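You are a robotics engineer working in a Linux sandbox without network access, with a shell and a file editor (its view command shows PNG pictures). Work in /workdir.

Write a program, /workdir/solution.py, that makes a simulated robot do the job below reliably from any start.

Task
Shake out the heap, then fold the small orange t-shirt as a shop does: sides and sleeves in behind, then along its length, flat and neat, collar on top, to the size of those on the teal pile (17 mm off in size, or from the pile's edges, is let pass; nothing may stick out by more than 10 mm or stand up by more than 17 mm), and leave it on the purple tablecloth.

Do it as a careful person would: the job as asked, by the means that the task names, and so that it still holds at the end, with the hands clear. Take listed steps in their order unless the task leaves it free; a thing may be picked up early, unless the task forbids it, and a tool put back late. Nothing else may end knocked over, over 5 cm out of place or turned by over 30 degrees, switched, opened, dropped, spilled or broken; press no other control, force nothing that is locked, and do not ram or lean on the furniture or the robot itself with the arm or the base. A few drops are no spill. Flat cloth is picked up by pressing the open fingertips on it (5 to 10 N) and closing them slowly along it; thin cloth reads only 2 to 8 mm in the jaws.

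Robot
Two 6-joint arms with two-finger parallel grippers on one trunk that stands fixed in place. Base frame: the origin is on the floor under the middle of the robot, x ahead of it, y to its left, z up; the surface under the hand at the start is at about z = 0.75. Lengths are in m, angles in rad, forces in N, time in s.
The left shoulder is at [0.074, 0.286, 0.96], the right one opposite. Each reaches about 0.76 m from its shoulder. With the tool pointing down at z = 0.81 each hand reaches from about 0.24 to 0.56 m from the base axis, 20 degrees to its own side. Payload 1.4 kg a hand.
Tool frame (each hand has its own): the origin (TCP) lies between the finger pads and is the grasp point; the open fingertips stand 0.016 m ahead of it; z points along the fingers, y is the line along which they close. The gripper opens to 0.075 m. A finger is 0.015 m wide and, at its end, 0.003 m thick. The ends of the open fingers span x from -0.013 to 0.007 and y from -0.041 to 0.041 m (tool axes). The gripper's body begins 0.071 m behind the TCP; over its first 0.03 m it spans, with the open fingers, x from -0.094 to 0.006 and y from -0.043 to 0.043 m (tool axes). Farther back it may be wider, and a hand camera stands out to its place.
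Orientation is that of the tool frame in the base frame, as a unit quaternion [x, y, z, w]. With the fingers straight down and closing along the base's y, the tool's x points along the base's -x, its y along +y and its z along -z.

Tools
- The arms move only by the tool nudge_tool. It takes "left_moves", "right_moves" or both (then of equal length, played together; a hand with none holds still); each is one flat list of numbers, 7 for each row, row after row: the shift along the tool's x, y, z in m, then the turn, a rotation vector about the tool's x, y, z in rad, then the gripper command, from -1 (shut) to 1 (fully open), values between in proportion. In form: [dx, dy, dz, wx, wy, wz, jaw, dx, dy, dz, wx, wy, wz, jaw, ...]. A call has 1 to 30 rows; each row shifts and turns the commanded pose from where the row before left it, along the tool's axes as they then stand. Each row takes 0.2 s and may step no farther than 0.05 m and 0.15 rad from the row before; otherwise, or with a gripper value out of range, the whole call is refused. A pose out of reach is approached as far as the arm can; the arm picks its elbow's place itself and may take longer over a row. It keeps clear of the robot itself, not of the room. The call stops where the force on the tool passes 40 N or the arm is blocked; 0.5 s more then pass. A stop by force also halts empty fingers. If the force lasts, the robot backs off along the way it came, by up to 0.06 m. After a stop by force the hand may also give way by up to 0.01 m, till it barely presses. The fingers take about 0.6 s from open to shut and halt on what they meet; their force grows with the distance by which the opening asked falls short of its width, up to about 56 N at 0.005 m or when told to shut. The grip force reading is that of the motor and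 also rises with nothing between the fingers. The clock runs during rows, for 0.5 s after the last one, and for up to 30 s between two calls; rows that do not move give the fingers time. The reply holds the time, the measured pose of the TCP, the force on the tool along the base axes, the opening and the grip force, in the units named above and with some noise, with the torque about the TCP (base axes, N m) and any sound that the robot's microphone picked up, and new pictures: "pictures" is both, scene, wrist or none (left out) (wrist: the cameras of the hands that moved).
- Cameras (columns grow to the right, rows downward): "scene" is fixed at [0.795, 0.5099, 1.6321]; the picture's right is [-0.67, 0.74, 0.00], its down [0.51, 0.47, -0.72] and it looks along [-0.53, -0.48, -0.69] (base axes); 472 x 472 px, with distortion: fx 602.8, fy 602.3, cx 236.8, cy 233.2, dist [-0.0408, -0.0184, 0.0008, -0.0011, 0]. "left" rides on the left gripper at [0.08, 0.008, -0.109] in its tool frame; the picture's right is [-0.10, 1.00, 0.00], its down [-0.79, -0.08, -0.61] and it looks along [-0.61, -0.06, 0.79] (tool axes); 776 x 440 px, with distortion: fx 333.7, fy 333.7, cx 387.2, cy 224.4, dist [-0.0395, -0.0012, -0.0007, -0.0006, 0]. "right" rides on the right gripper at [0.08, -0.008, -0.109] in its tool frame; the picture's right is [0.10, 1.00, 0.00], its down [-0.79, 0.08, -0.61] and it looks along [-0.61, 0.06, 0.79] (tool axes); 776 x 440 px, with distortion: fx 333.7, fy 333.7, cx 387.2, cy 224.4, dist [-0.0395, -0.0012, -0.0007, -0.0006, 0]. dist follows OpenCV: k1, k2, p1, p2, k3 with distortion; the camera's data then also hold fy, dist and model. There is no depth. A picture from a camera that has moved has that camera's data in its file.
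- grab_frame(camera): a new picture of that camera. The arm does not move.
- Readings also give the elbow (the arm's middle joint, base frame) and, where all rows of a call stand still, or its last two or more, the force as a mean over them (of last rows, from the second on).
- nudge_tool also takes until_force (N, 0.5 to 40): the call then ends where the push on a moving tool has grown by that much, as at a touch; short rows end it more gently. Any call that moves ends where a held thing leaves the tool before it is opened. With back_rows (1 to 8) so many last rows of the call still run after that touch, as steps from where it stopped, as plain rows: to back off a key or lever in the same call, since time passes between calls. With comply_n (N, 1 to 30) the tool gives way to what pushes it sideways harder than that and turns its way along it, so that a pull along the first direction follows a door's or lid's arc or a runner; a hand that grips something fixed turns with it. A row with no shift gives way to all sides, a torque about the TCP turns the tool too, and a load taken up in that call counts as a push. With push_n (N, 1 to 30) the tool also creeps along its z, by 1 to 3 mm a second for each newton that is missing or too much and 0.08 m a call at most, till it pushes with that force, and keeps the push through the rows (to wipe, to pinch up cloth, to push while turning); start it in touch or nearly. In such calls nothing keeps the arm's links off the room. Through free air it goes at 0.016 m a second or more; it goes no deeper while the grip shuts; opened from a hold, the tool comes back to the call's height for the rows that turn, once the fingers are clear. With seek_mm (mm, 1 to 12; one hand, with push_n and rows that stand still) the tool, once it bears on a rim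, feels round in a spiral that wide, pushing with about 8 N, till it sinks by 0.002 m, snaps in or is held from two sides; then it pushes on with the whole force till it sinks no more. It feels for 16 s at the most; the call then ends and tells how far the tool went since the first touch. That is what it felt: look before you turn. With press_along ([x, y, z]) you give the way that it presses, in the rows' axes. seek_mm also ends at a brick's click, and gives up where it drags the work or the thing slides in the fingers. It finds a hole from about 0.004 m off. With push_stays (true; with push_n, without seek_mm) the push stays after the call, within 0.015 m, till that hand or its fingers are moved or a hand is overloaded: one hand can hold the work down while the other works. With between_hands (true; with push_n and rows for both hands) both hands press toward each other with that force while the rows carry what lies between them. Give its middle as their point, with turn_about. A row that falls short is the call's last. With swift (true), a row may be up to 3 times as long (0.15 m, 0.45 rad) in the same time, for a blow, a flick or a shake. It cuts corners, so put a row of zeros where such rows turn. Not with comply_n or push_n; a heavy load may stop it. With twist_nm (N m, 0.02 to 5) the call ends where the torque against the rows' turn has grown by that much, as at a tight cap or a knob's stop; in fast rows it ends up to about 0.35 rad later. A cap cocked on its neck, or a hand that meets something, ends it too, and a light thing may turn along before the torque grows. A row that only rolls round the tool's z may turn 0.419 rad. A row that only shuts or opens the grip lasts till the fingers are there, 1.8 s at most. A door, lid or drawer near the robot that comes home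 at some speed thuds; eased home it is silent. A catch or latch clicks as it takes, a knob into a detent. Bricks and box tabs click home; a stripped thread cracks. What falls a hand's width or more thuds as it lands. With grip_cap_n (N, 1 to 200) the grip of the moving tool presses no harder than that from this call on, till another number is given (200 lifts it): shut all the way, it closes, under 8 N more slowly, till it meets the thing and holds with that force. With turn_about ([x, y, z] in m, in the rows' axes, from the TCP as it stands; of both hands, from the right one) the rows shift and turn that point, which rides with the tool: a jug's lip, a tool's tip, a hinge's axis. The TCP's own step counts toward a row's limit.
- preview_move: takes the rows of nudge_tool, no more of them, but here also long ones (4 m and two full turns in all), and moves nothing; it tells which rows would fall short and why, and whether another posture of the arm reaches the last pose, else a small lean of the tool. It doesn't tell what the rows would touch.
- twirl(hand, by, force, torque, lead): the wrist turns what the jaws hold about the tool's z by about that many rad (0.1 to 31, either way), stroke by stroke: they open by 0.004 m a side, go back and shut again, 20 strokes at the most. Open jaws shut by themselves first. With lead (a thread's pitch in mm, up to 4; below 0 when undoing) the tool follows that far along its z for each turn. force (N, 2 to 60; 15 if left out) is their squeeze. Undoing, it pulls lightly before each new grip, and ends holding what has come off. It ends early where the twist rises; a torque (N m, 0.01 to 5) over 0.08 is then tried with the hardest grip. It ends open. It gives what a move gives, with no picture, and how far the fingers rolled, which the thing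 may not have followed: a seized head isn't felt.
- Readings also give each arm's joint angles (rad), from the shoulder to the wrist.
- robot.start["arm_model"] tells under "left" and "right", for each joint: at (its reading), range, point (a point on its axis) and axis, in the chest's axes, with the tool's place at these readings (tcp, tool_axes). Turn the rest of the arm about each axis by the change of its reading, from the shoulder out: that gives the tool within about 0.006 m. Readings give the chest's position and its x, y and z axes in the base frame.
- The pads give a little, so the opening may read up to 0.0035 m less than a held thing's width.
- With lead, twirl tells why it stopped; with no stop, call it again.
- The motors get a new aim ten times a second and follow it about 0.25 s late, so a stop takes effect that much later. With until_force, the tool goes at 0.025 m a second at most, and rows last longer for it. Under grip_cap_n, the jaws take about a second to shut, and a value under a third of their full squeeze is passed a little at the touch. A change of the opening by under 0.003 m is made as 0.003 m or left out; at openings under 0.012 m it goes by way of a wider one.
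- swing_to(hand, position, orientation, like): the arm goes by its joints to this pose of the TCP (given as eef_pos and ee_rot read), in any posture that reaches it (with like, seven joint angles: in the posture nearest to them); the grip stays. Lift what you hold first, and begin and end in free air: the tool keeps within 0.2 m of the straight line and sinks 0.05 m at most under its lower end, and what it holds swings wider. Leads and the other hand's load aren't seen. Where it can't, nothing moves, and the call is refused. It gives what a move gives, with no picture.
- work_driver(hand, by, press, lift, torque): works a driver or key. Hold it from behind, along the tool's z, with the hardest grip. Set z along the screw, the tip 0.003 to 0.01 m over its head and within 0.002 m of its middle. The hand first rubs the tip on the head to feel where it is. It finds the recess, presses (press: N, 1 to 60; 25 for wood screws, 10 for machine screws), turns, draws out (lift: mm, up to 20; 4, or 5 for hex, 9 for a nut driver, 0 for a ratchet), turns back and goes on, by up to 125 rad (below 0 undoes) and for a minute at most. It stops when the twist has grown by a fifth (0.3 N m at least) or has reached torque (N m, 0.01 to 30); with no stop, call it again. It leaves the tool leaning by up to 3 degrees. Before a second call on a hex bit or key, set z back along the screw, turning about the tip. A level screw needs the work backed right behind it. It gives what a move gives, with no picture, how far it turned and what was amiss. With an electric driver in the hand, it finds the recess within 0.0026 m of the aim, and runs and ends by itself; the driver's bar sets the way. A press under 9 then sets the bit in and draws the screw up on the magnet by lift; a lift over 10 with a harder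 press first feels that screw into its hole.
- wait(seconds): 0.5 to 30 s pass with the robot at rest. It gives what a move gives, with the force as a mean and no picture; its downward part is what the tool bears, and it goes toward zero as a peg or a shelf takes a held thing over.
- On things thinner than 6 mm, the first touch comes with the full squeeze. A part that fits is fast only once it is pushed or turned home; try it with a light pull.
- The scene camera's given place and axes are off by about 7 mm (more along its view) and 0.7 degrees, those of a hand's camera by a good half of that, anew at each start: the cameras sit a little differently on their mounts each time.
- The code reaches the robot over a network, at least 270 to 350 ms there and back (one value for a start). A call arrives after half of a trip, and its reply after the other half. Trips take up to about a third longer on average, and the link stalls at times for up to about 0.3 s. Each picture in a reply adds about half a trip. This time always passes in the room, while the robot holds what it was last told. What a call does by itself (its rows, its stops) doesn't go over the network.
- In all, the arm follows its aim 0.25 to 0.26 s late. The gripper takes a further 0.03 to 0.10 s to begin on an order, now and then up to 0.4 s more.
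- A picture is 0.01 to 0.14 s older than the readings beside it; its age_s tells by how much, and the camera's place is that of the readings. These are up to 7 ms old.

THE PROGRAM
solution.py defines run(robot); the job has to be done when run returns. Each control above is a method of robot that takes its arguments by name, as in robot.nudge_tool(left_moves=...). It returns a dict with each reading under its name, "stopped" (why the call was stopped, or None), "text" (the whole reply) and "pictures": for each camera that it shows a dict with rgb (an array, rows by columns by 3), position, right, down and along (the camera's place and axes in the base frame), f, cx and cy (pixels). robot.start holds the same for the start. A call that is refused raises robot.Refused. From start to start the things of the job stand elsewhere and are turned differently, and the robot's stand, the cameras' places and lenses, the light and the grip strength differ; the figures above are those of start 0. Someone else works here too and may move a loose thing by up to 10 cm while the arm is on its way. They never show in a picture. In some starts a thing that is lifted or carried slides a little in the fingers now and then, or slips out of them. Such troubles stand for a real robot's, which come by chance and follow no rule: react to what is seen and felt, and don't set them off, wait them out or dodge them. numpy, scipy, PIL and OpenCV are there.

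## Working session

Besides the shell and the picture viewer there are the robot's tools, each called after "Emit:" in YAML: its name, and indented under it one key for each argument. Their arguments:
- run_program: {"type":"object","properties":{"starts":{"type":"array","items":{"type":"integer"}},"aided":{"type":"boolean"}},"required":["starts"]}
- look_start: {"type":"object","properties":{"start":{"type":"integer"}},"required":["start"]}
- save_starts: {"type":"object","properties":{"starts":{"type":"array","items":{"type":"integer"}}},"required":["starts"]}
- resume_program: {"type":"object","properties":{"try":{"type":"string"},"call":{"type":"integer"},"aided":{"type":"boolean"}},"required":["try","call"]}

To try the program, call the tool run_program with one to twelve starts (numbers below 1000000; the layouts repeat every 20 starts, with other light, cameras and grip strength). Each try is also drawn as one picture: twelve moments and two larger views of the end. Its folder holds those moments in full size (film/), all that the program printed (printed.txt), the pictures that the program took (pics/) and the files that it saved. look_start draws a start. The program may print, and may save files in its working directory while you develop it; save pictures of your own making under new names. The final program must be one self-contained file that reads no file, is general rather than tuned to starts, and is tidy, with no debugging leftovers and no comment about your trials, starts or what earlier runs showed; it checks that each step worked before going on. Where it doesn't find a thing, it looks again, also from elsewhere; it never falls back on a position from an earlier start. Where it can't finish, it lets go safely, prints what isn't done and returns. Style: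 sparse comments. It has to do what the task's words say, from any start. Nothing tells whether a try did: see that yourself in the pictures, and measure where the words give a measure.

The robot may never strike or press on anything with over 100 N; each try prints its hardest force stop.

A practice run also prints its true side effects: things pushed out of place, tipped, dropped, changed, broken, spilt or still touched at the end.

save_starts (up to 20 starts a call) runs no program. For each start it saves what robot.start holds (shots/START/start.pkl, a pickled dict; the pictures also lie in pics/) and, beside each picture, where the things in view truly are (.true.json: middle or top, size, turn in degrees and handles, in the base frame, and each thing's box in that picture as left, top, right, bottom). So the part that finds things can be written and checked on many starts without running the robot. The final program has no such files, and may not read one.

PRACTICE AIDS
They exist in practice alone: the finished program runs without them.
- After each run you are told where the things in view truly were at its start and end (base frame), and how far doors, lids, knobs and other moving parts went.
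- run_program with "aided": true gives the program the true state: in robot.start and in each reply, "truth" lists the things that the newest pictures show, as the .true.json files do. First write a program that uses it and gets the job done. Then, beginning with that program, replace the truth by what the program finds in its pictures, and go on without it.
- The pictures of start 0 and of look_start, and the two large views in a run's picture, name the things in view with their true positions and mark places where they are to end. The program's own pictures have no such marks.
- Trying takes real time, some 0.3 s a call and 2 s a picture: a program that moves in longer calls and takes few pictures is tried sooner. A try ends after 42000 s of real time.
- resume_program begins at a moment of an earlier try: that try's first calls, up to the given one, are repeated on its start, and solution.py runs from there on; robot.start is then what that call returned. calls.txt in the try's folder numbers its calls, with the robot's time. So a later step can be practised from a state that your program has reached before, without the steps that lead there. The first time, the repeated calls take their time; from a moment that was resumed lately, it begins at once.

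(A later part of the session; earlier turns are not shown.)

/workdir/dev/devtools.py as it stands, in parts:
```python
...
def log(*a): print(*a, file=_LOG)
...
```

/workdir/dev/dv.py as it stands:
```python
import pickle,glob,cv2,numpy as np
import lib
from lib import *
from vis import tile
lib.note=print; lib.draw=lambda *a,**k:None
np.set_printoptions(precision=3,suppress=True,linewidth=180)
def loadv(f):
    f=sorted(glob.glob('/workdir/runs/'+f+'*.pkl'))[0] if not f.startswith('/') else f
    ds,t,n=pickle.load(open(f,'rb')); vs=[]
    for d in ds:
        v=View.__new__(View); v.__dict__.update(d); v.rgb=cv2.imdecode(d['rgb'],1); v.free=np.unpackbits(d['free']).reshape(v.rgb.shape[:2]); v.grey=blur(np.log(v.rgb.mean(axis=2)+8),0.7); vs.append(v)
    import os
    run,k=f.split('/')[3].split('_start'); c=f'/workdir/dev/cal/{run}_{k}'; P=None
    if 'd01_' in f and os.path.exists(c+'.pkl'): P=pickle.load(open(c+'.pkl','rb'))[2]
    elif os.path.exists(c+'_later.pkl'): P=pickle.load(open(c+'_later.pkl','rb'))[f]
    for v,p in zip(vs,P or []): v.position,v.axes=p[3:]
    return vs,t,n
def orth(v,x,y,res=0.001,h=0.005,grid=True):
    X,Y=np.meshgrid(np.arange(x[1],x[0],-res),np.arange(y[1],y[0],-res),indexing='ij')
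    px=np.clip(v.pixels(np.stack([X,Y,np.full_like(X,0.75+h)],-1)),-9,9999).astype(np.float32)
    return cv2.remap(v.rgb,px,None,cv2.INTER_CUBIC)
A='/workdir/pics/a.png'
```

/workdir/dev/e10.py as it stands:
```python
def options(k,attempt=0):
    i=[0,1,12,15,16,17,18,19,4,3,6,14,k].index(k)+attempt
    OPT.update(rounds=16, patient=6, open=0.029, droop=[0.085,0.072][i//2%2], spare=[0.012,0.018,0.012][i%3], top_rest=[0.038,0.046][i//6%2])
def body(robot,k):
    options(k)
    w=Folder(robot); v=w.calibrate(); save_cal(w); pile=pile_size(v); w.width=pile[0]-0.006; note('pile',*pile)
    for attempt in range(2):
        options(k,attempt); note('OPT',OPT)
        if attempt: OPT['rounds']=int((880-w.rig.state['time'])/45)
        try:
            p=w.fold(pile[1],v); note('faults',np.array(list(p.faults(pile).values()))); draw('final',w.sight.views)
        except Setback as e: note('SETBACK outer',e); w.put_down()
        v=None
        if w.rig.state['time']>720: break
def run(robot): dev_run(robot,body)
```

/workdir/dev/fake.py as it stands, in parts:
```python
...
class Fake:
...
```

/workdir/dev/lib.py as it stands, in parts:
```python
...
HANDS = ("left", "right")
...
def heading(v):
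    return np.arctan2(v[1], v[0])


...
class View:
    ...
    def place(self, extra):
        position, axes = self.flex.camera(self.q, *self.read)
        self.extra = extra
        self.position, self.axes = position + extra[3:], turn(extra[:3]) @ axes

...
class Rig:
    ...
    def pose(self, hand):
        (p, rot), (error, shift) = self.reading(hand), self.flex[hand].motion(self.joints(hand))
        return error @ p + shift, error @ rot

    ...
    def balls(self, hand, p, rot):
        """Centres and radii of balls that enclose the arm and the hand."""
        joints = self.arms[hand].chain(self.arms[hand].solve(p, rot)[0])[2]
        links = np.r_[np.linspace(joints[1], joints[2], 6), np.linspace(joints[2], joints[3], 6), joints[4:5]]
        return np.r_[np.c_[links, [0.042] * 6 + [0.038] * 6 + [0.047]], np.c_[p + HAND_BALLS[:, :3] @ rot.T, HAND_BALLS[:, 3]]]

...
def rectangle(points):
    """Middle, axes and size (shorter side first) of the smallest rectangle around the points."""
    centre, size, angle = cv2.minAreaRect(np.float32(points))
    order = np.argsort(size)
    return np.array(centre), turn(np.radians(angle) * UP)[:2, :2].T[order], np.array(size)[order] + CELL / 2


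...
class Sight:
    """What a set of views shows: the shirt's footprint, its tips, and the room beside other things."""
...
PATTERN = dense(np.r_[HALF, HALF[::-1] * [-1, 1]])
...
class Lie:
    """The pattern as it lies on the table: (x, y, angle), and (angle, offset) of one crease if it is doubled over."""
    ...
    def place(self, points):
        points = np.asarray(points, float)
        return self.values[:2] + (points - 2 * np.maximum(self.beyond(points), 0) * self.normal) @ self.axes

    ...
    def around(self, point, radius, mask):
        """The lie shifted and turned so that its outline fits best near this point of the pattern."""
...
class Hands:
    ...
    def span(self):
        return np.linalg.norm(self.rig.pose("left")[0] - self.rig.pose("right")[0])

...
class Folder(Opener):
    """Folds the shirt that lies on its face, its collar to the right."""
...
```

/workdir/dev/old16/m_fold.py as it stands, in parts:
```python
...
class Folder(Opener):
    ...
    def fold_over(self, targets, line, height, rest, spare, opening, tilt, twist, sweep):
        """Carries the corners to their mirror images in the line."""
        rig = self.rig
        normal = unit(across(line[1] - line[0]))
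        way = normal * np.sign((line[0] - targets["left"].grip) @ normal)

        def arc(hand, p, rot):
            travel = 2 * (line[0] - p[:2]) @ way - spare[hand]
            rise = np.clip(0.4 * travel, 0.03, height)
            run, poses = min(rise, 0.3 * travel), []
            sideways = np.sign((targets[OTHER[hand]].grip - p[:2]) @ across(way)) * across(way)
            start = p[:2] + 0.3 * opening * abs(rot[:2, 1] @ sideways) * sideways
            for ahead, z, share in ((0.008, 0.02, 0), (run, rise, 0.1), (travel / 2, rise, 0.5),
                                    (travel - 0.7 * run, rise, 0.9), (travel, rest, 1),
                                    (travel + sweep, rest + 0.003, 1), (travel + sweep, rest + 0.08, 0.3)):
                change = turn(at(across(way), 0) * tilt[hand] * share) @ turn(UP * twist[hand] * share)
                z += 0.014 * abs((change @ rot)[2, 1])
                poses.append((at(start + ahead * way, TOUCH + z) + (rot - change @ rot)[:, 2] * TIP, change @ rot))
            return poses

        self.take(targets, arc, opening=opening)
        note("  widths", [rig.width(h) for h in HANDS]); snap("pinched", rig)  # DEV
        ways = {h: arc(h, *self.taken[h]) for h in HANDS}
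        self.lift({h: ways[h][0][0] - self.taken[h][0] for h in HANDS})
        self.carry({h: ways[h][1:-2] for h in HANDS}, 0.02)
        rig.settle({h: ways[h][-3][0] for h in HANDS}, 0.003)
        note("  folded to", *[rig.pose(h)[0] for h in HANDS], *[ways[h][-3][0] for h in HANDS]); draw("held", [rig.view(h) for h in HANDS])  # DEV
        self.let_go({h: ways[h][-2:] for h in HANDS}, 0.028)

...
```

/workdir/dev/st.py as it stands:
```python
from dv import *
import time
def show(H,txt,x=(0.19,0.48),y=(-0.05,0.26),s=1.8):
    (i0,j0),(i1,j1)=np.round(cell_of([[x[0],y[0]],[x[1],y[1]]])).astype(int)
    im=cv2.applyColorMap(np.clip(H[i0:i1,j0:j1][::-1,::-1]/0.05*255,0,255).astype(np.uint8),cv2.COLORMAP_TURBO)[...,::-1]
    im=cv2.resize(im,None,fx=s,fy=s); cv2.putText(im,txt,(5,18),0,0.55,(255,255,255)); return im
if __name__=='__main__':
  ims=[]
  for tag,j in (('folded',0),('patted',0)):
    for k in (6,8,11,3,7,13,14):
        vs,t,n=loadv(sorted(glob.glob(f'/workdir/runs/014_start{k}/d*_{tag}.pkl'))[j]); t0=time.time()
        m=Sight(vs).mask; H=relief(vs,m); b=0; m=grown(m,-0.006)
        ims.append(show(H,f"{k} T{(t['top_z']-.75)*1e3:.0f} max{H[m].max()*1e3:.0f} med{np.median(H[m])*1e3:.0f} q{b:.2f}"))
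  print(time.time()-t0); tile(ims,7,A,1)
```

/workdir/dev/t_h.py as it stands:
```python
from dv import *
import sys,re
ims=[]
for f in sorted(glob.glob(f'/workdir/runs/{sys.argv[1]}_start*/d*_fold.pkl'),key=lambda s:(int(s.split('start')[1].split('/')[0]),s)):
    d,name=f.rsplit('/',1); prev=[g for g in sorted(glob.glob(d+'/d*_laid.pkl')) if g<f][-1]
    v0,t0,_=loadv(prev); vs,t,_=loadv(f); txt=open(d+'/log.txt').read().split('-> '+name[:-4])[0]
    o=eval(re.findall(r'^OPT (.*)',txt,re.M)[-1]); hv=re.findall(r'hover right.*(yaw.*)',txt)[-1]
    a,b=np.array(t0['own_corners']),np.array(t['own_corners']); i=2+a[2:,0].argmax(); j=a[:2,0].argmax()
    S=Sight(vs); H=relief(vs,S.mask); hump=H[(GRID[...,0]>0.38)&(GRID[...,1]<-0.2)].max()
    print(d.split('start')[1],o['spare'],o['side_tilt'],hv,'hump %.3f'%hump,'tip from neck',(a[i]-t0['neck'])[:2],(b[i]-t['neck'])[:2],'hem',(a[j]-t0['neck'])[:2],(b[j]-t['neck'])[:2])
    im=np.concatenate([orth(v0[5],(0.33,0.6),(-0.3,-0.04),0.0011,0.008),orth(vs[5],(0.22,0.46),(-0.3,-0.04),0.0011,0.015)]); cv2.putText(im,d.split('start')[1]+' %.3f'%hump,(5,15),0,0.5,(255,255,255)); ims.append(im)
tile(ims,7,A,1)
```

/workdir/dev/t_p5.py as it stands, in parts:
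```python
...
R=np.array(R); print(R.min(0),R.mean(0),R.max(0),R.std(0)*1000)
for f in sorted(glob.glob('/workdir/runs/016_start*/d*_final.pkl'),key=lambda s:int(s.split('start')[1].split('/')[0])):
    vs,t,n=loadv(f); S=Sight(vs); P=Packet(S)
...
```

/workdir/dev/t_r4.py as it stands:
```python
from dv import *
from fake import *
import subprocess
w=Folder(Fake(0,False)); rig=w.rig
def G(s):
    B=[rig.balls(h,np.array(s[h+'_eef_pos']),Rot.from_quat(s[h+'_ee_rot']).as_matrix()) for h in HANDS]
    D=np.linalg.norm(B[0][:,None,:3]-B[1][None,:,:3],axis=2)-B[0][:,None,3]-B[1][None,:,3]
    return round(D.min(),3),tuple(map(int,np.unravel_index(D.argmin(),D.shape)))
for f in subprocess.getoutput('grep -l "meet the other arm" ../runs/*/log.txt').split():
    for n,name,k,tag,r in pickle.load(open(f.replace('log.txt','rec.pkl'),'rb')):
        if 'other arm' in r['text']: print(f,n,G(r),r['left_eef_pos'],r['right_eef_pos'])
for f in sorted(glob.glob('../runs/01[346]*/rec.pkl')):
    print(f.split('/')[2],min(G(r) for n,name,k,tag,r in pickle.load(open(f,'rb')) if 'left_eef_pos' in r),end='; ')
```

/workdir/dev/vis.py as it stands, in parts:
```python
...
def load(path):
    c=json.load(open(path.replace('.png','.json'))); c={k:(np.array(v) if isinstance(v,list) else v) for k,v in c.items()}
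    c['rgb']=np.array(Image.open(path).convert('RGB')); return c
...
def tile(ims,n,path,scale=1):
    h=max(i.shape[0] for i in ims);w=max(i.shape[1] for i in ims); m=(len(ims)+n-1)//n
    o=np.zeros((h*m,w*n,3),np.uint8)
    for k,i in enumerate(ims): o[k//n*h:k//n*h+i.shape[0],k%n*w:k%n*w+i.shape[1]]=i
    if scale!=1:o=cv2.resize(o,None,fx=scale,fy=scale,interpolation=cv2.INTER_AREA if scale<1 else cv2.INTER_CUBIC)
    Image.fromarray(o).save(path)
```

```bash
cd /workdir/dev; cat > t_sum.py <<'E'
import sys,glob,re
run=sys.argv[1]; keys=sys.argv[2].split(',') if len(sys.argv)>2 else []
for d in sorted(glob.glob(f'/workdir/runs/{run}_start*'),key=lambda s:int(s.split('start')[1])):
    o=d.split('start')[1]+':'; n=0; P=[]
    def fl():
        global o,P
        for l in P[:1]+P[1:][-1:]: o+='\n      '+l[7:]
        P=[]
    for l in open(d+'/log.txt').read().split('\n'):
        if l.startswith('OPT'): fl(); O=eval(l[4:]); o+='\n  '+str([O.get(k) for k in keys]); n=0
        if l.startswith('look'): n+=1
        if l.startswith('flaw'): o+=f' @{n}'+l[9:].split(']')[0]+']'
        if l.startswith('edges'): o+=' W'+l[l.index('widths')+7:].split(']')[0]+']'
        if l.startswith('strip'): o+=' '+l
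        if l.startswith('packet'): P.append(l)
        if l.startswith('SETBACK') or 'Error' in l or 'Setback:' in l: o+=' !'+l[8:75]
    fl(); print(o.replace('0.','.').replace(':\n ',':',1))
E
python3 t_sum.py 017 droop,spare,top_rest; tail -32 ../runs/017_start26/log.txt | cut -c1-260
```

```text
0: [.085, .012, .038] @5 .091 [.165 .155] strip .795 W[.18  .175]
      [.189 .203] out .004 hem .008 fill .943 up .023 med .030 .816 .78
      [.193 .209] out .005 hem .008 fill .944 up .017 med .024 .787 .78
  [.085, .018, .038] @6 .096 [.15 .16] strip .78 W[.178 .174]
      [.187 .241] out .005 hem .018 fill .908 up .019 med .028 .791 .754
      [.193 .247] out .004 hem .018 fill .906 up .009 med .022 .781 .753
1: [.085, .018, .038] @9 .084 [.181 .167] strip .795 W[.17  .178]
      [.189 .185] out .003 hem .000 fill .940 up .033 med .034 .808 .786
      [.189 .191] out .003 hem .000 fill .954 up .019 med .026 .807 .781
12: [.072, .012, .038] @7 .092 [.161 .146] strip .789 W[.16  .162] !outer the shirt is out of reach
  [.072, .012, .038] @5 .084 [.128 .16 ] @7 .080 [.136 .145] !outer the shirt would not lie open
15: [.072, .012, .038] @5 .088 [.162 .16 ] strip .792 W[.169 .164] !outer stopped in row 28 (left hand): the arm was blocked (arm near 
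  [.085, .018, .038] @6 .095 [.166 .155] strip .783 W[.174 .173]
      [.187 .206] out .003 hem .014 fill .903 up .029 med .028 .809 .782
      [.188 .231] out .003 hem .029 fill .870 up .011 med .022 .784 .771
16: [.085, .018, .038] @10 .087 [.17  .166] strip .775 W[.175 .181]
      [.189 .195] out .004 hem .003 fill .946 up .031 med .030 .815 .783
      [.193 .234] out .004 hem .015 fill .904 up .005 med .022 .778 .752
17: [.085, .012, .038] @5 .090 [.147 .159] strip .784 W[.165 .17 ]
      [.185 .207] out .008 hem .000 fill .875 up .031 med .030 .808 .779
      [.185 .241] out .003 hem .018 fill .918 up .009 med .022 .782 .752
  [.072, .012, .046] @6 .094 [.158 .163] strip .792 !outer the sides did not stay folded in
18: [.072, .012, .046] @5 .092 [.172 .161] strip .792 !outer the sides did not stay folded in
  [.072, .018, .046] !stopped in row 3 (left hand): the held thing left the tool; the com @8 .089 [.162 .164] strip .777 W[.169 .175]
      [.178 .204] out .002 hem .013 fill .907 up .031 med .028 .806 .784
      [.181 .219] out .005 hem .000 fill .891 up .013 med .022 .805 .779
19: [.072, .018, .046] !the right hand has lost the cloth @10 .090 [.155 .149] strip .781 W[.173 .183]
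      [.194 .242] out .004 hem .036 fill .897 up .021 med .022 .797 .752
      [.2   .242] out .004 hem .030 fill .898 up .010 med .020 .782 .752
23: [.085, .018, .038] !stopped in row 3 (left hand): the held thing left the tool; the com @9 .081 [.166 .171] strip .776 W[.168 .173]
      [.19  .237] out .004 hem .021 fill .906 up .013 med .024 .786 .752
      [.193 .239] out .006 hem .018 fill .902 up .008 med .020 .779 .752
  [.085, .012, .038] !outer the shirt would not lie open
24: [.085, .012, .038] @5 .090 [.171 .15 ] strip .779 W[.168 .167]
      [.18  .195] out .003 hem .019 fill .902 up .039 med .034 .812 .793
      [.186 .223] out .004 hem .036 fill .855 up .013 med .026 .784 .779
  [.085, .018, .038] !outer the shirt would not lie open
26: [.072, .012, .046] @5 .088 [.161 .162] strip .78 W[.168 .167] !outer stopped in row 1 (left hand): the arm was blocked (arm near t !h>.Setback: stopped in row 1 (left hand): the arm was blocked (arm  !h>.Setback: stopped in row 1 (left hand): the arm was blocked (arm 
34: [.085, .012, .038] @5 .077 [.159 .154] strip .784 W[.188 .189]
      [.2   .195] out .004 hem .006 fill .942 up .021 med .026 .798 .771
      [.203 .228] out .004 hem .027 fill .876 up .007 med .022 .781 .756
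  [.072, .012, .046] @7 .087 [.169 .166] strip .778 W[.16  .177]
      [.193 .211] out .007 hem .016 fill .877 up .037 med .030 .812 .786
      [.195 .243] out .007 hem .019 fill .898 up .007 med .022 .779 .752
    raise Setback(trouble)
<run_path>.Setback: stopped in row 1 (left hand): the arm was blocked (arm near the other arm); the commanded pose is now the measured one

During handling of the above exception, another exception occurred:

Traceback (most recent call last):
  File "solution.py", line 1295, in dev_run
    try: body(robot, k)
         ~~~~^^^^^^^^^^
  File "solution.py", line 1317, in body
    except Setback as e: note('SETBACK outer',e); w.put_down()
                                                  ~~~~~~~~~~^^
  File "solution.py", line 920, in put_down
    self.let_go()
    ~~~~~~~~~~~^^
  File "solution.py", line 908, in let_go
    self.rise(self.holding)
    ~~~~~~~~~^^^^^^^^^^^^^^
  File "solution.py", line 899, in rise
    self.rig.move({h: [(at(p, np.clip(TOUCH + 0.15, p[2], p[2] + 0.08)), rot)] for h, (p, rot) in aims.items()}, 0.02)
    ~~~~~~~~~~~~~^^^^^^^^^^^^^^^^^^^^^^^^^^^^^^^^^^^^^^^^^^^^^^^^^^^^^^^^^^^^^^^^^^^^^^^^^^^^^^^^^^^^^^^^^^^^^^^^^^^^^
  File "solution.py", line 477, in move
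    self.follow(tracks, step, jaws, **options)
    ~~~~~~~~~~~^^^^^^^^^^^^^^^^^^^^^^^^^^^^^^^
  File "solution.py", line 466, in follow
    self.play({h: [(*pose, jaws[h]) for pose in path[1:]] for h, path in paths.items()}, **options)
    ~~~~~~~~~^^^^^^^^^^^^^^^^^^^^^^^^^^^^^^^^^^^^^^^^^^^^^^^^^^^^^^^^^^^^^^^^^^^^^^^^^^^^^^^^^^^^^^
  File "solution.py", line 409, in play
    raise Setback(trouble)
<run_path>.Setback: stopped in row 1 (left hand): the arm was blocked (arm near the other arm); the commanded pose is now the measured one

END cpu 42
```

```bash
cd /workdir/dev; for k in 15 26; do grep -m1 -B9 -A2 "was blocked" ../runs/017_start$k/log.txt | cut -c1-215 | grep -v "push_n\|grab"; echo; done; cat > t_r6.py <<'E'
from dv import *
from fake import *
import sys,re
for f in sorted(glob.glob('../runs/01[67]*/rec.pkl')):
    w=Folder(Fake(0,False)); rig=w.rig
    for h,v in pickle.load(open(f.replace('rec','cal'),'rb')).items(): rig.flex[h].values=v
    txt=open(f.replace('rec.pkl','log.txt')).read(); R=pickle.load(open(f,'rb'))
    for part in txt.split('\nedges')[1:]:
        hv=re.findall(r'hover \w+ \[([^\]]*)\].*yaw (\S+) out \S+ lean (\S+)',part)[:2]; m=re.search(r'\n  widths (.*)\n#(\d+)',part); pk=re.search(r'packet (\S+ +\S+).* (\S+)\n',part)
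        if part.split('\n')[1].startswith('SETB'): continue
        o=''
        for n in (int(m[2])+1,):
            rig.state=R[n-1][4]; B=[rig.balls(h,*rig.pose(h)) for h in HANDS]
            D=np.linalg.norm(B[0][:,None,:3]-B[1][None,:,:3],axis=2)-B[0][:,None,3]-B[1][None,:,3]
            o+=f' gap {D.min():.3f} {tuple(map(int,np.unravel_index(D.argmin(),D.shape)))} span {rig.span():.3f}'
        print(f.split('/')[2].replace('start',''),[(h[1],h[2]) for h in hv],'grip span %.3f'%(float(hv[1][0].split()[0])-float(hv[0][0].split()[0])),m[1],o,'BLOCK' if 'blocked' in part else pk[2])
E
python3 t_r6.py | tr -d "'"; python3 v5.py 017 packet 0 0.47 -0.065 0.0011 5; cp ../pics/a.png ../pics/first16.png; python3 v5.py 017 fold 0 0.47 -0.31 0.0015 4; python3 - <<'E'
import cv2,numpy as np
a=cv2.imread('/workdir/pics/first16.png'); b=cv2.imread('/workdir/pics/a.png'); w=max(a.shape[1],b.shape[1])
h=a.shape[0]//4; a=np.concatenate([a[:h],a[2*h:3*h]])
cv2.imwrite('/workdir/pics/a.png',np.concatenate([np.pad(x,((0,0),(0,w-x.shape[1]),(0,0))) for x in (a,b)]))
E
```

```text
#123 [ 1507| 296.3] nudge  left_moves=7 right_moves=7 | l [0.432 0.222 1.315] F=[3.4, 2.0, 3.3] w=0.0 g=38.1 | r [ 0.352 -0.366  1.11 ] F=[0.1, -0.5, 0.4] w=0.0 g=39.9
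      truth [[0.31, 0.151, 0.757], [0.355, 0.146, 0.767], [0.273, -0.192, 0.766], [0.376, -0.182, 0.763]] [0.333, -0.272, 0.752] 0.49 0.792
      truth [[0.31, 0.151, 0.757], [0.355, 0.146, 0.767], [0.273, -0.192, 0.766], [0.376, -0.182, 0.763]] [0.333, -0.272, 0.752] 0.49 0.792
again 0.923 [ 0.315 -0.267  3.143]
strip 0.792
   -> d08_fold
edges [ 0.231  0.153  0.237 -0.237  0.4    0.153  0.402 -0.237] widths [0.169 0.164] len 0.4390929359760245
#126 [ 1515| 305.3] nudge  left_moves=28 right_moves=28 | l [ 0.279 -0.261  0.874] F=[0.3, 0.8, -1.6] w=28.8 g=0.0 | r [ 0.378 -0.27   0.853] F=[2.6, 0.7, -0.3] w=28.8 g=0.1 stops so far: 1 stopped in row 28 (left h
SETBACK outer stopped in row 28 (left hand): the arm was blocked (arm near the other arm); the commanded pose is now the measured one
OPT {'rounds': 16, 'patient': 6, 'open': 0.029, 'droop': 0.085, 'spare': 0.018, 'top_rest': 0.038}

      truth [[0.303, 0.164, 0.757], [0.351, 0.16, 0.761], [0.28, -0.188, 0.774], [0.387, -0.178, 0.762]] [0.353, -0.258, 0.752] 0.48 0.78
  hover right [ 0.396 -0.262] [ 0.    -0.004] 0.97 yaw 51 out -90 lean 0
#132 [ 1495| 311.8] nudge  left_moves=4 right_moves=4 | l [ 0.278 -0.249  0.774] F=[-0.7, 1.4, 5.0] w=29.0 g=0.0 | r [ 0.41  -0.251  0.77 ] F=[0.7, 0.4, 1.7] w=29.0 g=0.1
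  widths [0.0023, 0.0026]
#135 [ 1610| 322.5] nudge  left_moves=2 right_moves=2 | l [ 0.279 -0.235  0.778] F=[1.0, -4.1, -0.3] w=2.3 g=52.9 | r [ 0.405 -0.244  0.782] F=[2.0, -1.4, -1.3] w=2.6 g=53.0
#136 [ 1668| 327.4] nudge  left_moves=22 right_moves=22 | l [0.281 0.087 0.828] F=[1.8, -0.8, -0.2] w=2.3 g=53.0 | r [0.387 0.119 0.828] F=[0.8, 0.4, 0.8] w=2.6 g=53.2 left hand out of reach, approached as far as th
#137 [ 1677| 328.3] nudge  left_moves=2 right_moves=2 | l [0.282 0.087 0.828] F=[-0.1, 0.1, 0.0] w=2.3 g=52.8 | r [0.386 0.117 0.828] F=[-0.6, -0.4, -0.8] w=2.6 g=53.0 left hand out of reach, approached as far as th
SETBACK outer stopped in row 1 (left hand): the arm was blocked (arm near the other arm); the commanded pose is now the measured one
#138 [ 1689| 329.6] nudge  right_moves=1 left_moves=1 | l [0.281 0.087 0.828] F=[0.4, -0.4, -0.2] w=44.1 g=0.0 | r [0.388 0.12  0.829] F=[2.5, 2.4, -0.5] w=44.1 g=0.1 stops so far: 1
Traceback (most recent call last):
  File "/workdir/dev/t_r6.py", line 13, in <module>
    rig.state=R[n-1][4]; B=[rig.balls(h,*rig.pose(h)) for h in HANDS]
                                         ~~~~~~~~^^^
  File "/workdir/dev/lib.py", line 364, in pose
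    (p, rot), (error, shift) = self.reading(hand), self.flex[hand].motion(self.joints(hand))
                               ~~~~~~~~~~~~^^^^^^
  File "/workdir/dev/lib.py", line 355, in reading
    return np.array(self.state[hand + "_eef_pos"]), Rotation.from_quat(self.state[hand + "_ee_rot"]).as_matrix()
                    ~~~~~~~~~~^^^^^^^^^^^^^^^^^^^
KeyError: 'left_eef_pos'
```

View /workdir/pics/a.png

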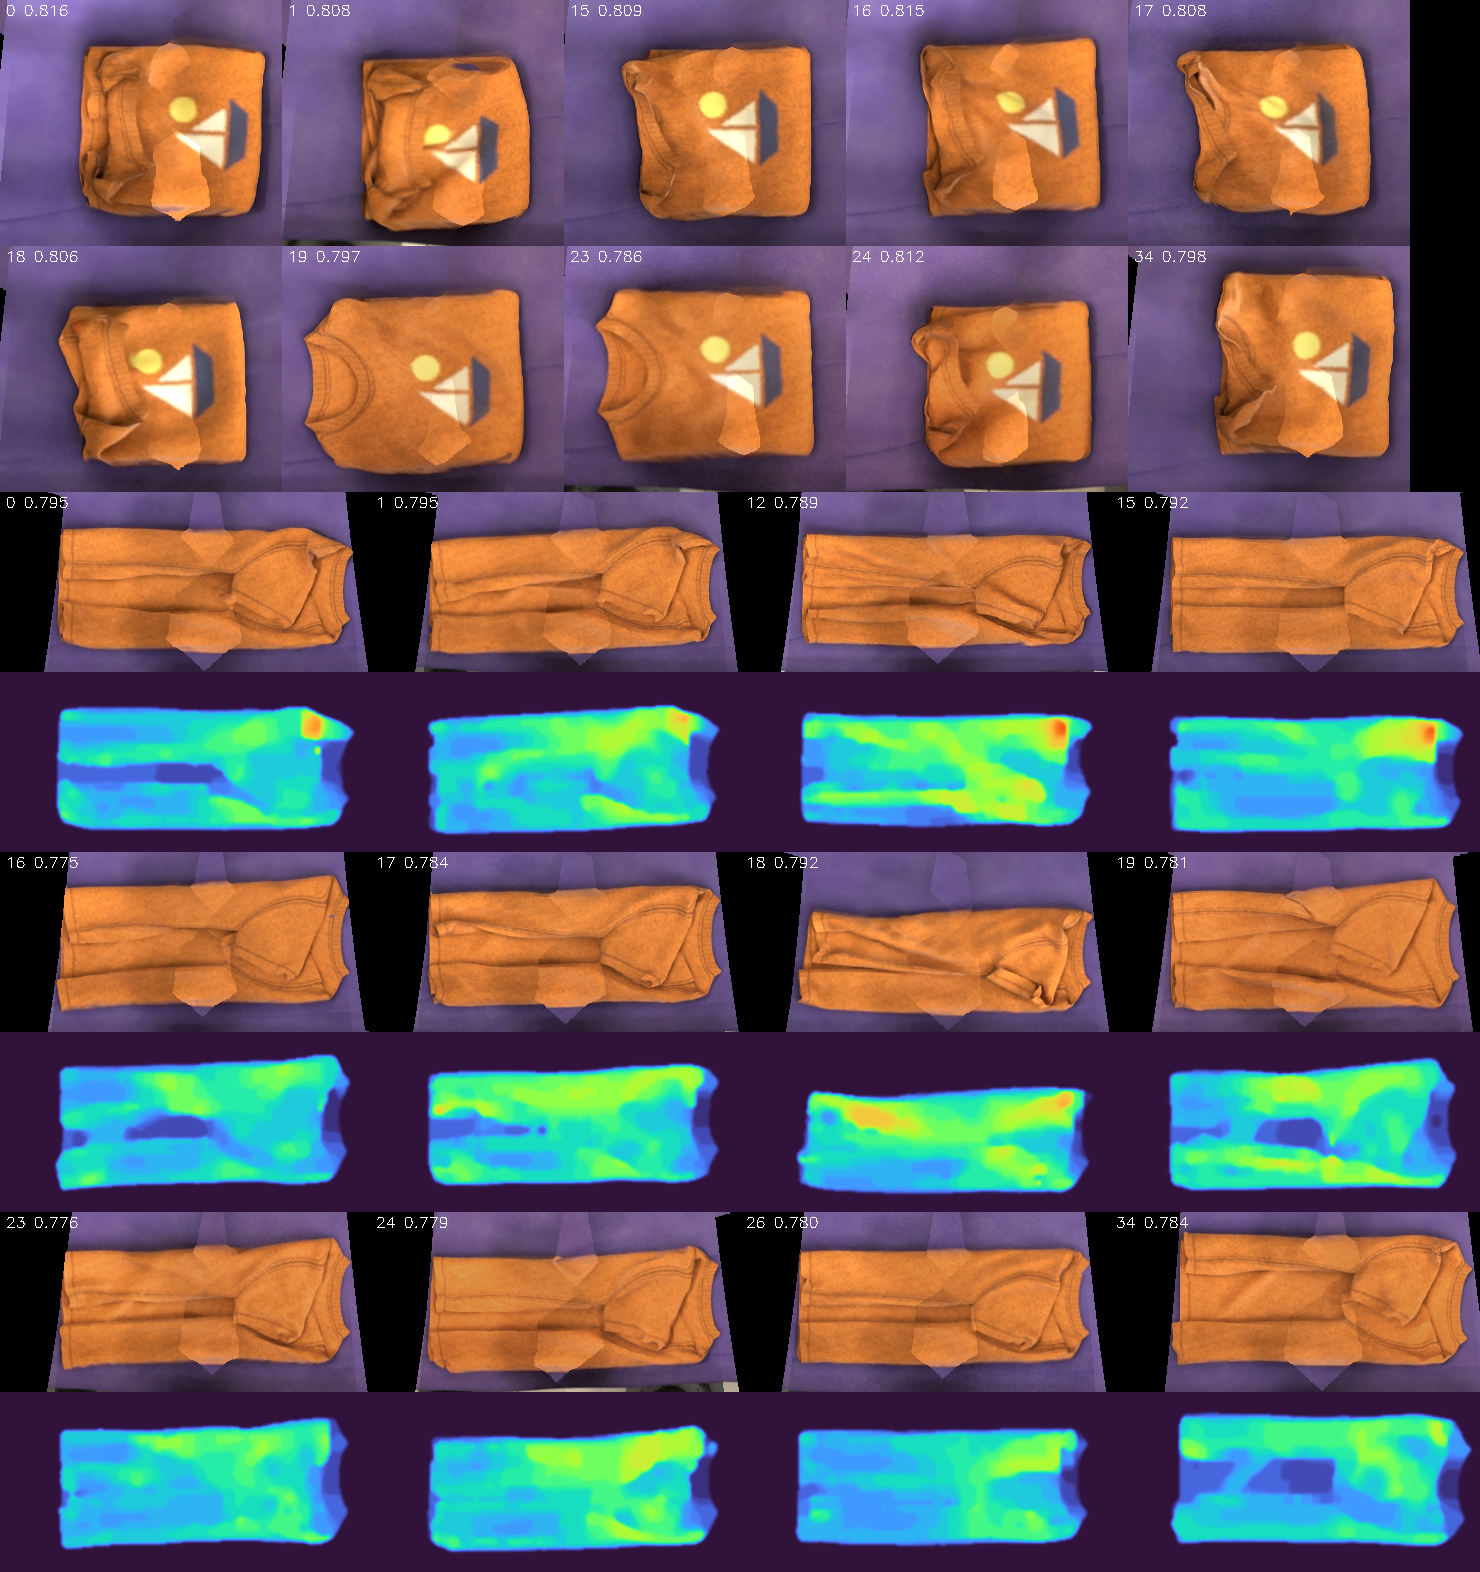

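```bash
cd /workdir/dev; grep -o "top_h=[^ ]*\( *[^ ]*\)" e[5-8].py; sed -n 1,8p e8.py | cut -c1-330; sed -i "s/for n in (int(m\[2\])+1,):/for n in [n for n in range(int(m[2]),int(m[2])+5) if R[n-1][1]=='nudge_tool'][1:2]:/" t_r6.py; python3 t_r6.py | tr -d "'"; cat > v7.py <<'E'
from dv import *
ims=[]
for k in (2,7,13,9,10,14):
    vs,t,n=loadv(sorted(glob.glob(f'/workdir/runs/016_start{k}/d*_held.pkl'))[-1])
    im=np.concatenate([cv2.resize(v.rgb[20:400,100:676],None,fx=0.66,fy=0.66,interpolation=cv2.INTER_AREA) for v in vs],1); cv2.putText(im,f'{k} neck {t["neck"]}',(5,15),0,0.5,(255,255,255)); ims.append(im)
tile(ims,2,A,1)
for f in sorted(glob.glob('/workdir/runs/016_start*')):
    g=sorted(glob.glob(f+'/d*_held.pkl'))
    if g: print(f[-2:],loadv(g[-1])[1]['neck'],[l for l in open(f+'/log.txt') if 'folded to' in l][-1][11:52],loadv(sorted(glob.glob(f+'/d*_packet.pkl'))[0])[1]['neck'])
E
python3 v7.py
```

```text
e5.py:top_h=[0.06,0.1][k//6%2])
e6.py:top_h=[0.06,0.1][i//6%2], order=[-1,1][i%3==2],
e7.py:top_h=[0.06,0.09][i//6%2], top_spare=[0.03,o-0.005][c],
e8.py:top_h=[0.06,0.045,0.09][(i+i//3)%3], top_spare=0.04,
def options(k):
    i=[4,6,8,10,11,3,5,7,9,13,14,2].index(k)
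    st,sp=[((0,0.9),(0.008,0.008)),((0,0),(0.008,0.026)),((0.3,0.9),(0.002,0.008))][i%3]
    sk,tw=[((0.2,1.05),(0,0)),((0.2,2.45),(0,0)),((0.2,2.45),(0.3,-0.6)),((0.2,2.1),(0,0))][i//3]
    OPT.update(rounds=9, taut=0.012, tilt=i%2, lay_back=[0,0.01][i//2%2], lay_open=[0.044,0.022][i//2%2],
      open=0.028, bite=0.010, side_tilt=st, spare=sp, pat=i%2,
      top_in=0.015, top_skew=sk, top_twist=tw, top_bite=(0.013,0.012), top_open=0.03, top_h=[0.06,0.045,0.09][(i+i//3)%3], top_spare=0.04, top_tilt=([0.3,0][i%2],0), top_sweep=0.04)
def state(w,tag,centre):
10 [0.328, 0.093, 0.78]  [0.249 0.117 0.791] [0.386 0.128 0.789]  [0.337, 0.118, 0.787]
11 [0.336, 0.124, 0.787]  [0.253 0.131 0.792] [0.391 0.14  0.789]  [0.343, 0.165, 0.767]
13 [0.327, 0.119, 0.789]  [0.247 0.131 0.804] [0.381 0.145 0.805]  [0.323, 0.191, 0.752]
14 [0.346, 0.088, 0.791]  [0.259 0.122 0.804] [0.41  0.118 0.805]  [0.36, 0.122, 0.787]
t2 [0.329, 0.134, 0.785]  [0.253 0.152 0.805] [0.388 0.161 0.805]  [0.33, 0.219, 0.752]
t3 [0.325, 0.122, 0.781]  [0.25  0.136 0.791] [0.392 0.142 0.789]  [0.333, 0.2, 0.752]
t4 [0.323, 0.079, 0.776]  [0.25  0.123 0.785] [0.395 0.121 0.783]  [0.322, 0.109, 0.787]
t5 [0.321, 0.097, 0.786]  [0.248 0.121 0.796] [0.391 0.125 0.799]  [0.323, 0.175, 0.752]
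t7 [0.333, 0.121, 0.779]  [0.253 0.137 0.797] [0.392 0.15  0.797]  [0.33, 0.208, 0.752]
t8 [0.309, 0.118, 0.797]  [0.256 0.132 0.806] [0.395 0.127 0.805]  [0.316, 0.187, 0.752]
t9 [0.329, 0.101, 0.776]  [0.253 0.128 0.79 ] [0.389 0.13  0.788]  [0.336, 0.144, 0.777]Traceback (most recent call last):
  File "/workdir/dev/t_r6.py", line 15, in <module>
    o+=f' gap {D.min():.3f} {tuple(map(int,np.unravel_index(D.argmin(),D.shape)))} span {rig.span():.3f}'
                                                                                         ^^^^^^^^
AttributeError: 'Rig' object has no attribute 'span'
```

View /workdir/pics/a.png

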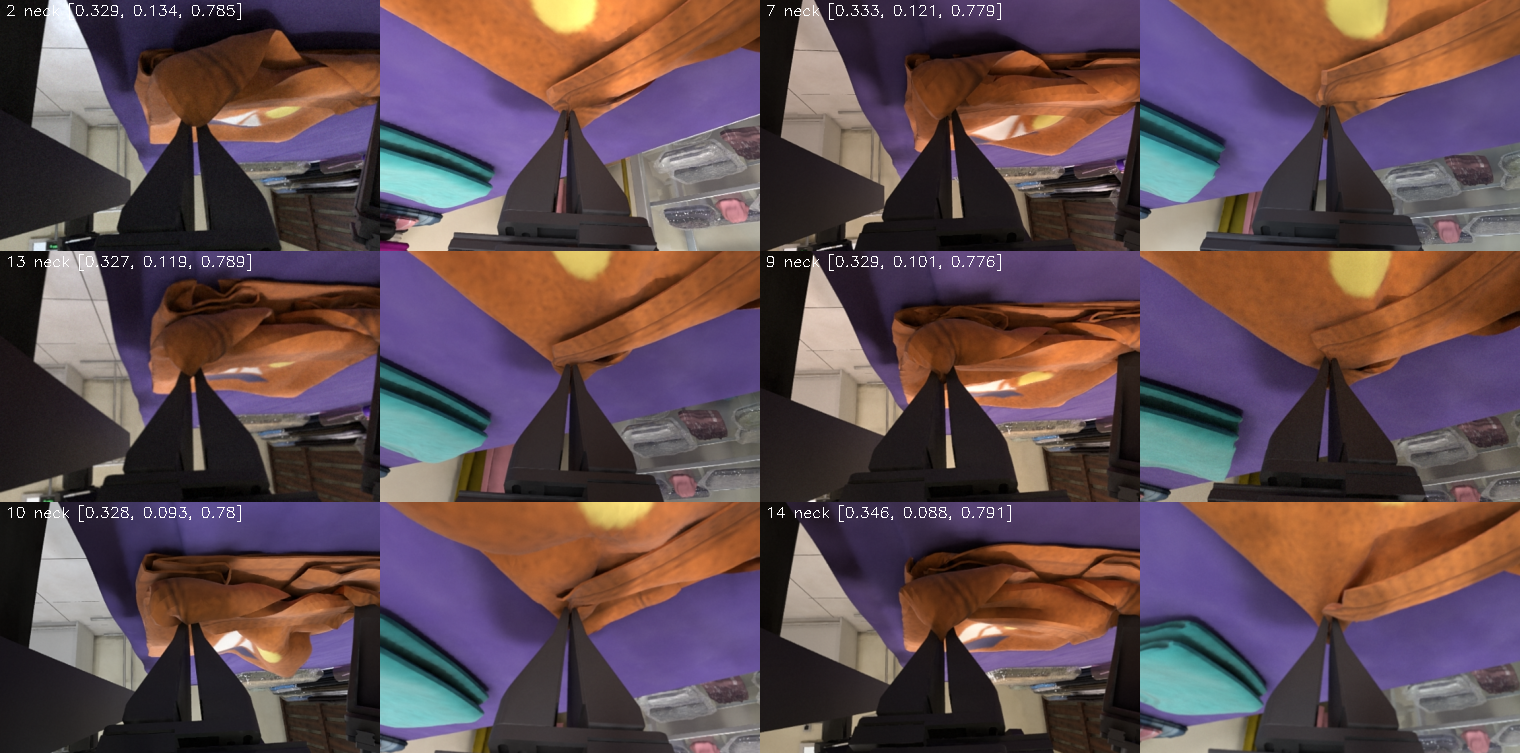

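```bash
cd /workdir/dev; sed -i 's/rig.span()/w.span()/' t_r6.py; python3 t_r6.py | tr -d "'" | sed 's/0\././g; s/grip span/gs/'; sed -i 's/01\[346\]/xx/; s/grep -l "meet the other arm" ..\/runs\/\*/grep -l "the other arm" ..\/runs\/017*/' t_r4.py; python3 t_r4.py; sed -i "s/o\['side_tilt'\]/o['droop'],re.findall(r'flaw neck (\\\\S+)',txt)[-1],re.findall(r'  widths (.*)',txt)[-1]/" t_h.py; python3 t_h.py 017 | sed 's/0\././g; s/ from neck//; s/ out [-0-9]*//'
```

```text
016_10 [(-77, 38), (52, 0)] gs .150 [.0024, .0018]  gap .025 (12, 18) span .134 .185]
016_11 [(-76, 38), (53, 10)] gs .159 [.0026, .0016]  gap .023 (12, 18) span .138 .202]
016_13 [(-76, 38), (53, 0)] gs .152 [.0028, .002]  gap .021 (12, 18) span .135 .221]
016_14 [(-78, 38), (51, 10)] gs .166 [.0022, .0025]  gap .041 (12, 18) span .152 .198]
016_2 [(-76, 38), (43, 10)] gs .151 [.0027, .0025]  gap .022 (12, 18) span .134 ]
016_3 [(-77, 38), (52, 10)] gs .158 [.0053, .002]  gap .027 (12, 18) span .140 ]
016_4 [(-77, 38), (52, 10)] gs .162 [.003, .0018]  gap .038 (12, 18) span .142 .213]
016_5 [(-75, 38), (54, 10)] gs .160 [.0025, .0024]  gap .036 (12, 18) span .142 .202]
016_7 [(-76, 38), (53, 10)] gs .154 [.0024, .003]  gap .024 (12, 18) span .138 .218]
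../runs/017_start15/log.txt 126 (np.float64(0.007), (16, 19)) [0.2789, -0.2608, 0.8742] [0.378, -0.2702, 0.8525]
../runs/017_start26/log.txt 136 (np.float64(-0.002), (12, 18)) [0.2808, 0.0872, 0.828] [0.3873, 0.1194, 0.8279]
../runs/017_start26/log.txt 137 (np.float64(-0.002), (12, 18)) [0.2818, 0.0875, 0.8281] [0.3855, 0.1172, 0.8277]
../runs/017_start26/log.txt 139 (np.float64(-0.001), (12, 18)) [0.2809, 0.0873, 0.8285] [0.3873, 0.1188, 0.828]
0 .012 .085 .091 [.0022, .0019] yaw 68 lean 20 hump .036 tip [.236 .088] [-.063  .078] hem [.146 .414] [.032 .416]
0 .018 .085 .096 [.0022, .0022] yaw 70 lean 20 hump .024 tip [.241 .089] [-.057  .089] hem [.132 .427] [.023 .43 ]
1 .018 .085 .084 [.0022, .0019] yaw -91 lean -20 hump .034 tip [.23  .099] [-.056  .067] hem [.127 .425] [-.014  .408]
12 .012 .072 .092 [.0022, .0022] yaw -91 lean -20 hump .040 tip [.223 .105] [-.068  .073] hem [.133 .426] [.018 .415]
15 .012 .072 .088 [.0024, .002] yaw -81 lean -20 hump .040 tip [.228 .095] [-.06  .08] hem [.145 .422] [.022 .418]
15 .018 .085 .095 [.002, .002] yaw -91 lean -20 hump .030 tip [.235 .098] [-.077  .08 ] hem [.15  .419] [.011 .411]
16 .018 .085 .087 [.0023, .0023] yaw -91 lean -20 hump .022 tip [.243 .092] [-.065  .068] hem [.141 .416] [-.006  .409]
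17 .012 .085 .090 [.0025, .0022] yaw -98 lean -20 hump .026 tip [.238 .1  ] [-.073  .08 ] hem [.132 .425] [.016 .417]
17 .012 .072 .094 [.0022, .0025] yaw 71 lean 20 hump .026 tip [.235 .1  ] [-.089  .072] hem [.14  .428] [-.018  .412]
18 .012 .072 .092 [.0022, .0027] yaw 58 lean 20 hump .026 tip [.239 .089] [-.079  .056] hem [.154 .417] [-.01   .397]
18 .018 .072 .089 [.0022, .0024] yaw -91 lean -20 hump .024 tip [.24  .091] [-.067  .07 ] hem [.151 .424] [-.003  .416]
19 .018 .072 .090 [.0061, .0019] yaw -89 lean -20 hump .022 tip [.229 .114] [-.045  .089] hem [.112 .42 ] [.042 .413]
23 .018 .085 .081 [.0024, .002] yaw -91 lean -20 hump .024 tip [.243 .091] [-.063  .064] hem [.137 .426] [-.011  .409]
24 .012 .085 .090 [.0022, .0019] yaw -91 lean -20 hump .026 tip [.237 .095] [-.068  .071] hem [.146 .417] [.013 .412]
26 .012 .072 .088 [.0023, .0023] yaw -91 lean -20 hump .026 tip [.24  .097] [-.073  .07 ] hem [.135 .424] [-.002  .418]
34 .012 .085 .077 [.0021, .0023] yaw -91 lean -10 hump .028 tip [.241 .082] [-.025  .08 ] hem [.158 .405] [.073 .406]
34 .012 .072 .087 [.0025, .0025] yaw -95 lean -20 hump .022 tip [.247 .068] [-.064  .065] hem [.177 .403] [.039 .402]Traceback (most recent call last):
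  File "/workdir/dev/t_r6.py", line 16, in <module>
    print(f.split('/')[2].replace('start',''),[(h[1],h[2]) for h in hv],'grip span %.3f'%(float(hv[1][0].split()[0])-float(hv[0][0].split()[0])),m[1],o,'BLOCK' if 'blocked' in part else pk[2])
                                                                                                                                                                                          ~~^^^
TypeError: 'NoneType' object is not subscriptable
```

```bash
cd /workdir/dev; mkdir -p old17; cp m_*.py e10.py old17/; cat > t_col.py <<'E'
from dv import *
import sys
for f in sorted(glob.glob('/workdir/runs/01[67]_start*/d*_packet.pkl')):
    vs,t,n=loadv(f); S=Sight(vs); c,axes,size=rectangle(S.border); o=np.argsort(np.abs(axes[:,1])); axes=axes[o]*np.sign(np.diag(axes[o]))[:,None]; size=size[o]
    top=PATTERN[np.linalg.norm(PATTERN,axis=1)<0.08]
    lie=Lie(PATTERN,[*(c+(size[1]/2-0.011)*axes[1]),heading(axes[0])]).around(np.zeros(2),0.08,S.mask)
    d=np.array([cv2.pointPolygonTest(np.float32(S.border*1000),tuple(p*1000),True) for p in lie.place(top)])
    k=f.split('/')[3]
    if k!=globals().get('last'): print('\n'+k.replace('start',''),end=': '); last=k
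    print(f"z{t['neck'][2]*1000-750:.0f} L{size[1]*1000:.0f} rms{np.sqrt(np.mean(d**2)):.1f} mx{np.abs(d).max():.0f} u{(lie.values[:2]-c)@axes[0]*1000:.0f} a{np.degrees(lie.values[2]-heading(axes[0])):.0f}",end=' | ')
E
python3 t_col.py
```

```text
016_10: z37 L203 rms4.3 mx14 u-9 a-5 | z9 L228 rms3.1 mx10 u30 a-18 | z6 L229 rms2.9 mx8 u23 a-14 | z3 L231 rms2.6 mx7 u20 a-13 | 
016_11: z17 L215 rms3.1 mx9 u13 a-7 | z17 L219 rms3.0 mx9 u15 a-8 | z16 L220 rms2.8 mx6 u5 a-2 | z18 L224 rms3.2 mx7 u6 a-6 | 
016_13: z2 L229 rms2.7 mx7 u9 a-0 | z2 L235 rms2.5 mx6 u12 a-3 | z2 L239 rms3.1 mx6 u10 a-4 | 
016_14: z37 L191 rms3.4 mx8 u-7 a0 | z38 L202 rms3.2 mx9 u-2 a0 | z2 L241 rms1.5 mx4 u8 a-7 | 
016_2: z2 L252 rms2.2 mx6 u13 a-2 | z2 L251 rms2.0 mx5 u10 a-1 | 
016_3: z2 L235 rms1.3 mx3 u11 a-10 | z2 L239 rms1.3 mx2 u11 a-10 | z2 L239 rms2.0 mx4 u11 a-8 | z2 L239 rms1.8 mx3 u11 a-8 | 
016_4: z37 L201 rms5.9 mx19 u9 a-1 | z37 L204 rms5.9 mx20 u10 a-1 | z13 L245 rms5.1 mx12 u-12 a1 | z11 L245 rms4.5 mx11 u-11 a0 | 
016_5: z2 L238 rms2.5 mx6 u7 a-12 | z2 L237 rms2.0 mx4 u5 a-10 | z2 L236 rms1.6 mx4 u7 a-9 | 
016_7: z2 L246 rms1.9 mx4 u7 a-0 | z2 L246 rms1.8 mx4 u7 a-2 | z2 L243 rms2.2 mx4 u1 a0 | 
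016_8: z2 L233 rms3.3 mx7 u10 a-8 | z2 L236 rms2.5 mx5 u9 a-8 | z2 L237 rms2.0 mx5 u5 a-3 | 
016_9: z27 L201 rms4.6 mx11 u4 a-1 | z30 L208 rms4.0 mx9 u5 a-0 | z2 L242 rms2.5 mx6 u23 a-7 | 
017_0: z30 L203 rms4.5 mx12 u3 a-1 | z31 L209 rms4.1 mx11 u17 a-3 | z22 L209 rms4.4 mx11 u-13 a1 | z25 L209 rms4.4 mx11 u-14 a0 | z30 L209 rms4.3 mx11 u17 a-4 | z4 L241 rms5.5 mx13 u-1 a2 | z3 L245 rms5.4 mx11 u-2 a2 | z3 L247 rms2.8 mx7 u11 a-0 | 
017_1: z36 L185 rms4.6 mx13 u-19 a3 | z36 L190 rms4.7 mx13 u-16 a2 | z30 L191 rms4.4 mx11 u15 a-1 | z28 L191 rms4.5 mx12 u-12 a0 | z31 L191 rms4.4 mx11 u16 a-1 | 
017_15: z32 L206 rms4.4 mx12 u9 a6 | z33 L208 rms4.4 mx11 u11 a7 | z19 L232 rms4.8 mx13 u4 a14 | z20 L231 rms6.1 mx18 u6 a15 | z21 L231 rms6.0 mx18 u5 a15 | 
017_16: z33 L195 rms4.4 mx13 u-4 a-2 | z32 L202 rms4.1 mx11 u-5 a-2 | z22 L209 rms4.4 mx10 u-18 a2 | z2 L234 rms2.7 mx8 u11 a3 | 
017_17: z29 L207 rms4.0 mx13 u-0 a3 | z2 L239 rms3.1 mx10 u14 a-3 | z2 L240 rms2.1 mx5 u12 a-5 | z2 L241 rms1.6 mx3 u12 a-4 | z2 L241 rms1.6 mx5 u10 a-4 | 
017_18: z34 L204 rms3.6 mx8 u1 a9 | z33 L207 rms3.5 mx9 u0 a9 | z30 L215 rms3.6 mx10 u9 a9 | z31 L217 rms4.4 mx10 u7 a8 | z29 L219 rms4.7 mx12 u3 a8 | 
017_19: z2 L242 rms3.0 mx8 u7 a-3 | z2 L246 rms2.9 mx8 u7 a-2 | z2 L242 rms2.2 mx4 u5 a-1 | 
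017_23: z2 L237 rms1.6 mx3 u9 a-1 | z2 L239 rms1.6 mx4 u7 a-0 | z2 L239 rms1.5 mx4 u7 a1 | 
017_24: z43 L195 rms2.6 mx6 u-0 a2 | z43 L199 rms2.6 mx8 u1 a2 | z33 L213 rms4.0 mx8 u-9 a9 | z32 L218 rms3.7 mx8 u-9 a8 | z29 L223 rms3.9 mx8 u-11 a10 | 
017_34: z21 L195 rms3.5 mx9 u-1 a1 | z24 L203 rms3.4 mx9 u-1 a1 | z9 L228 rms4.8 mx11 u-8 a11 | z6 L228 rms4.5 mx10 u-8 a11 | z36 L211 rms3.3 mx9 u-33 a20 | z2 L246 rms3.1 mx7 u-1 a2 | z2 L243 rms2.9 mx7 u2 a2 | 
```

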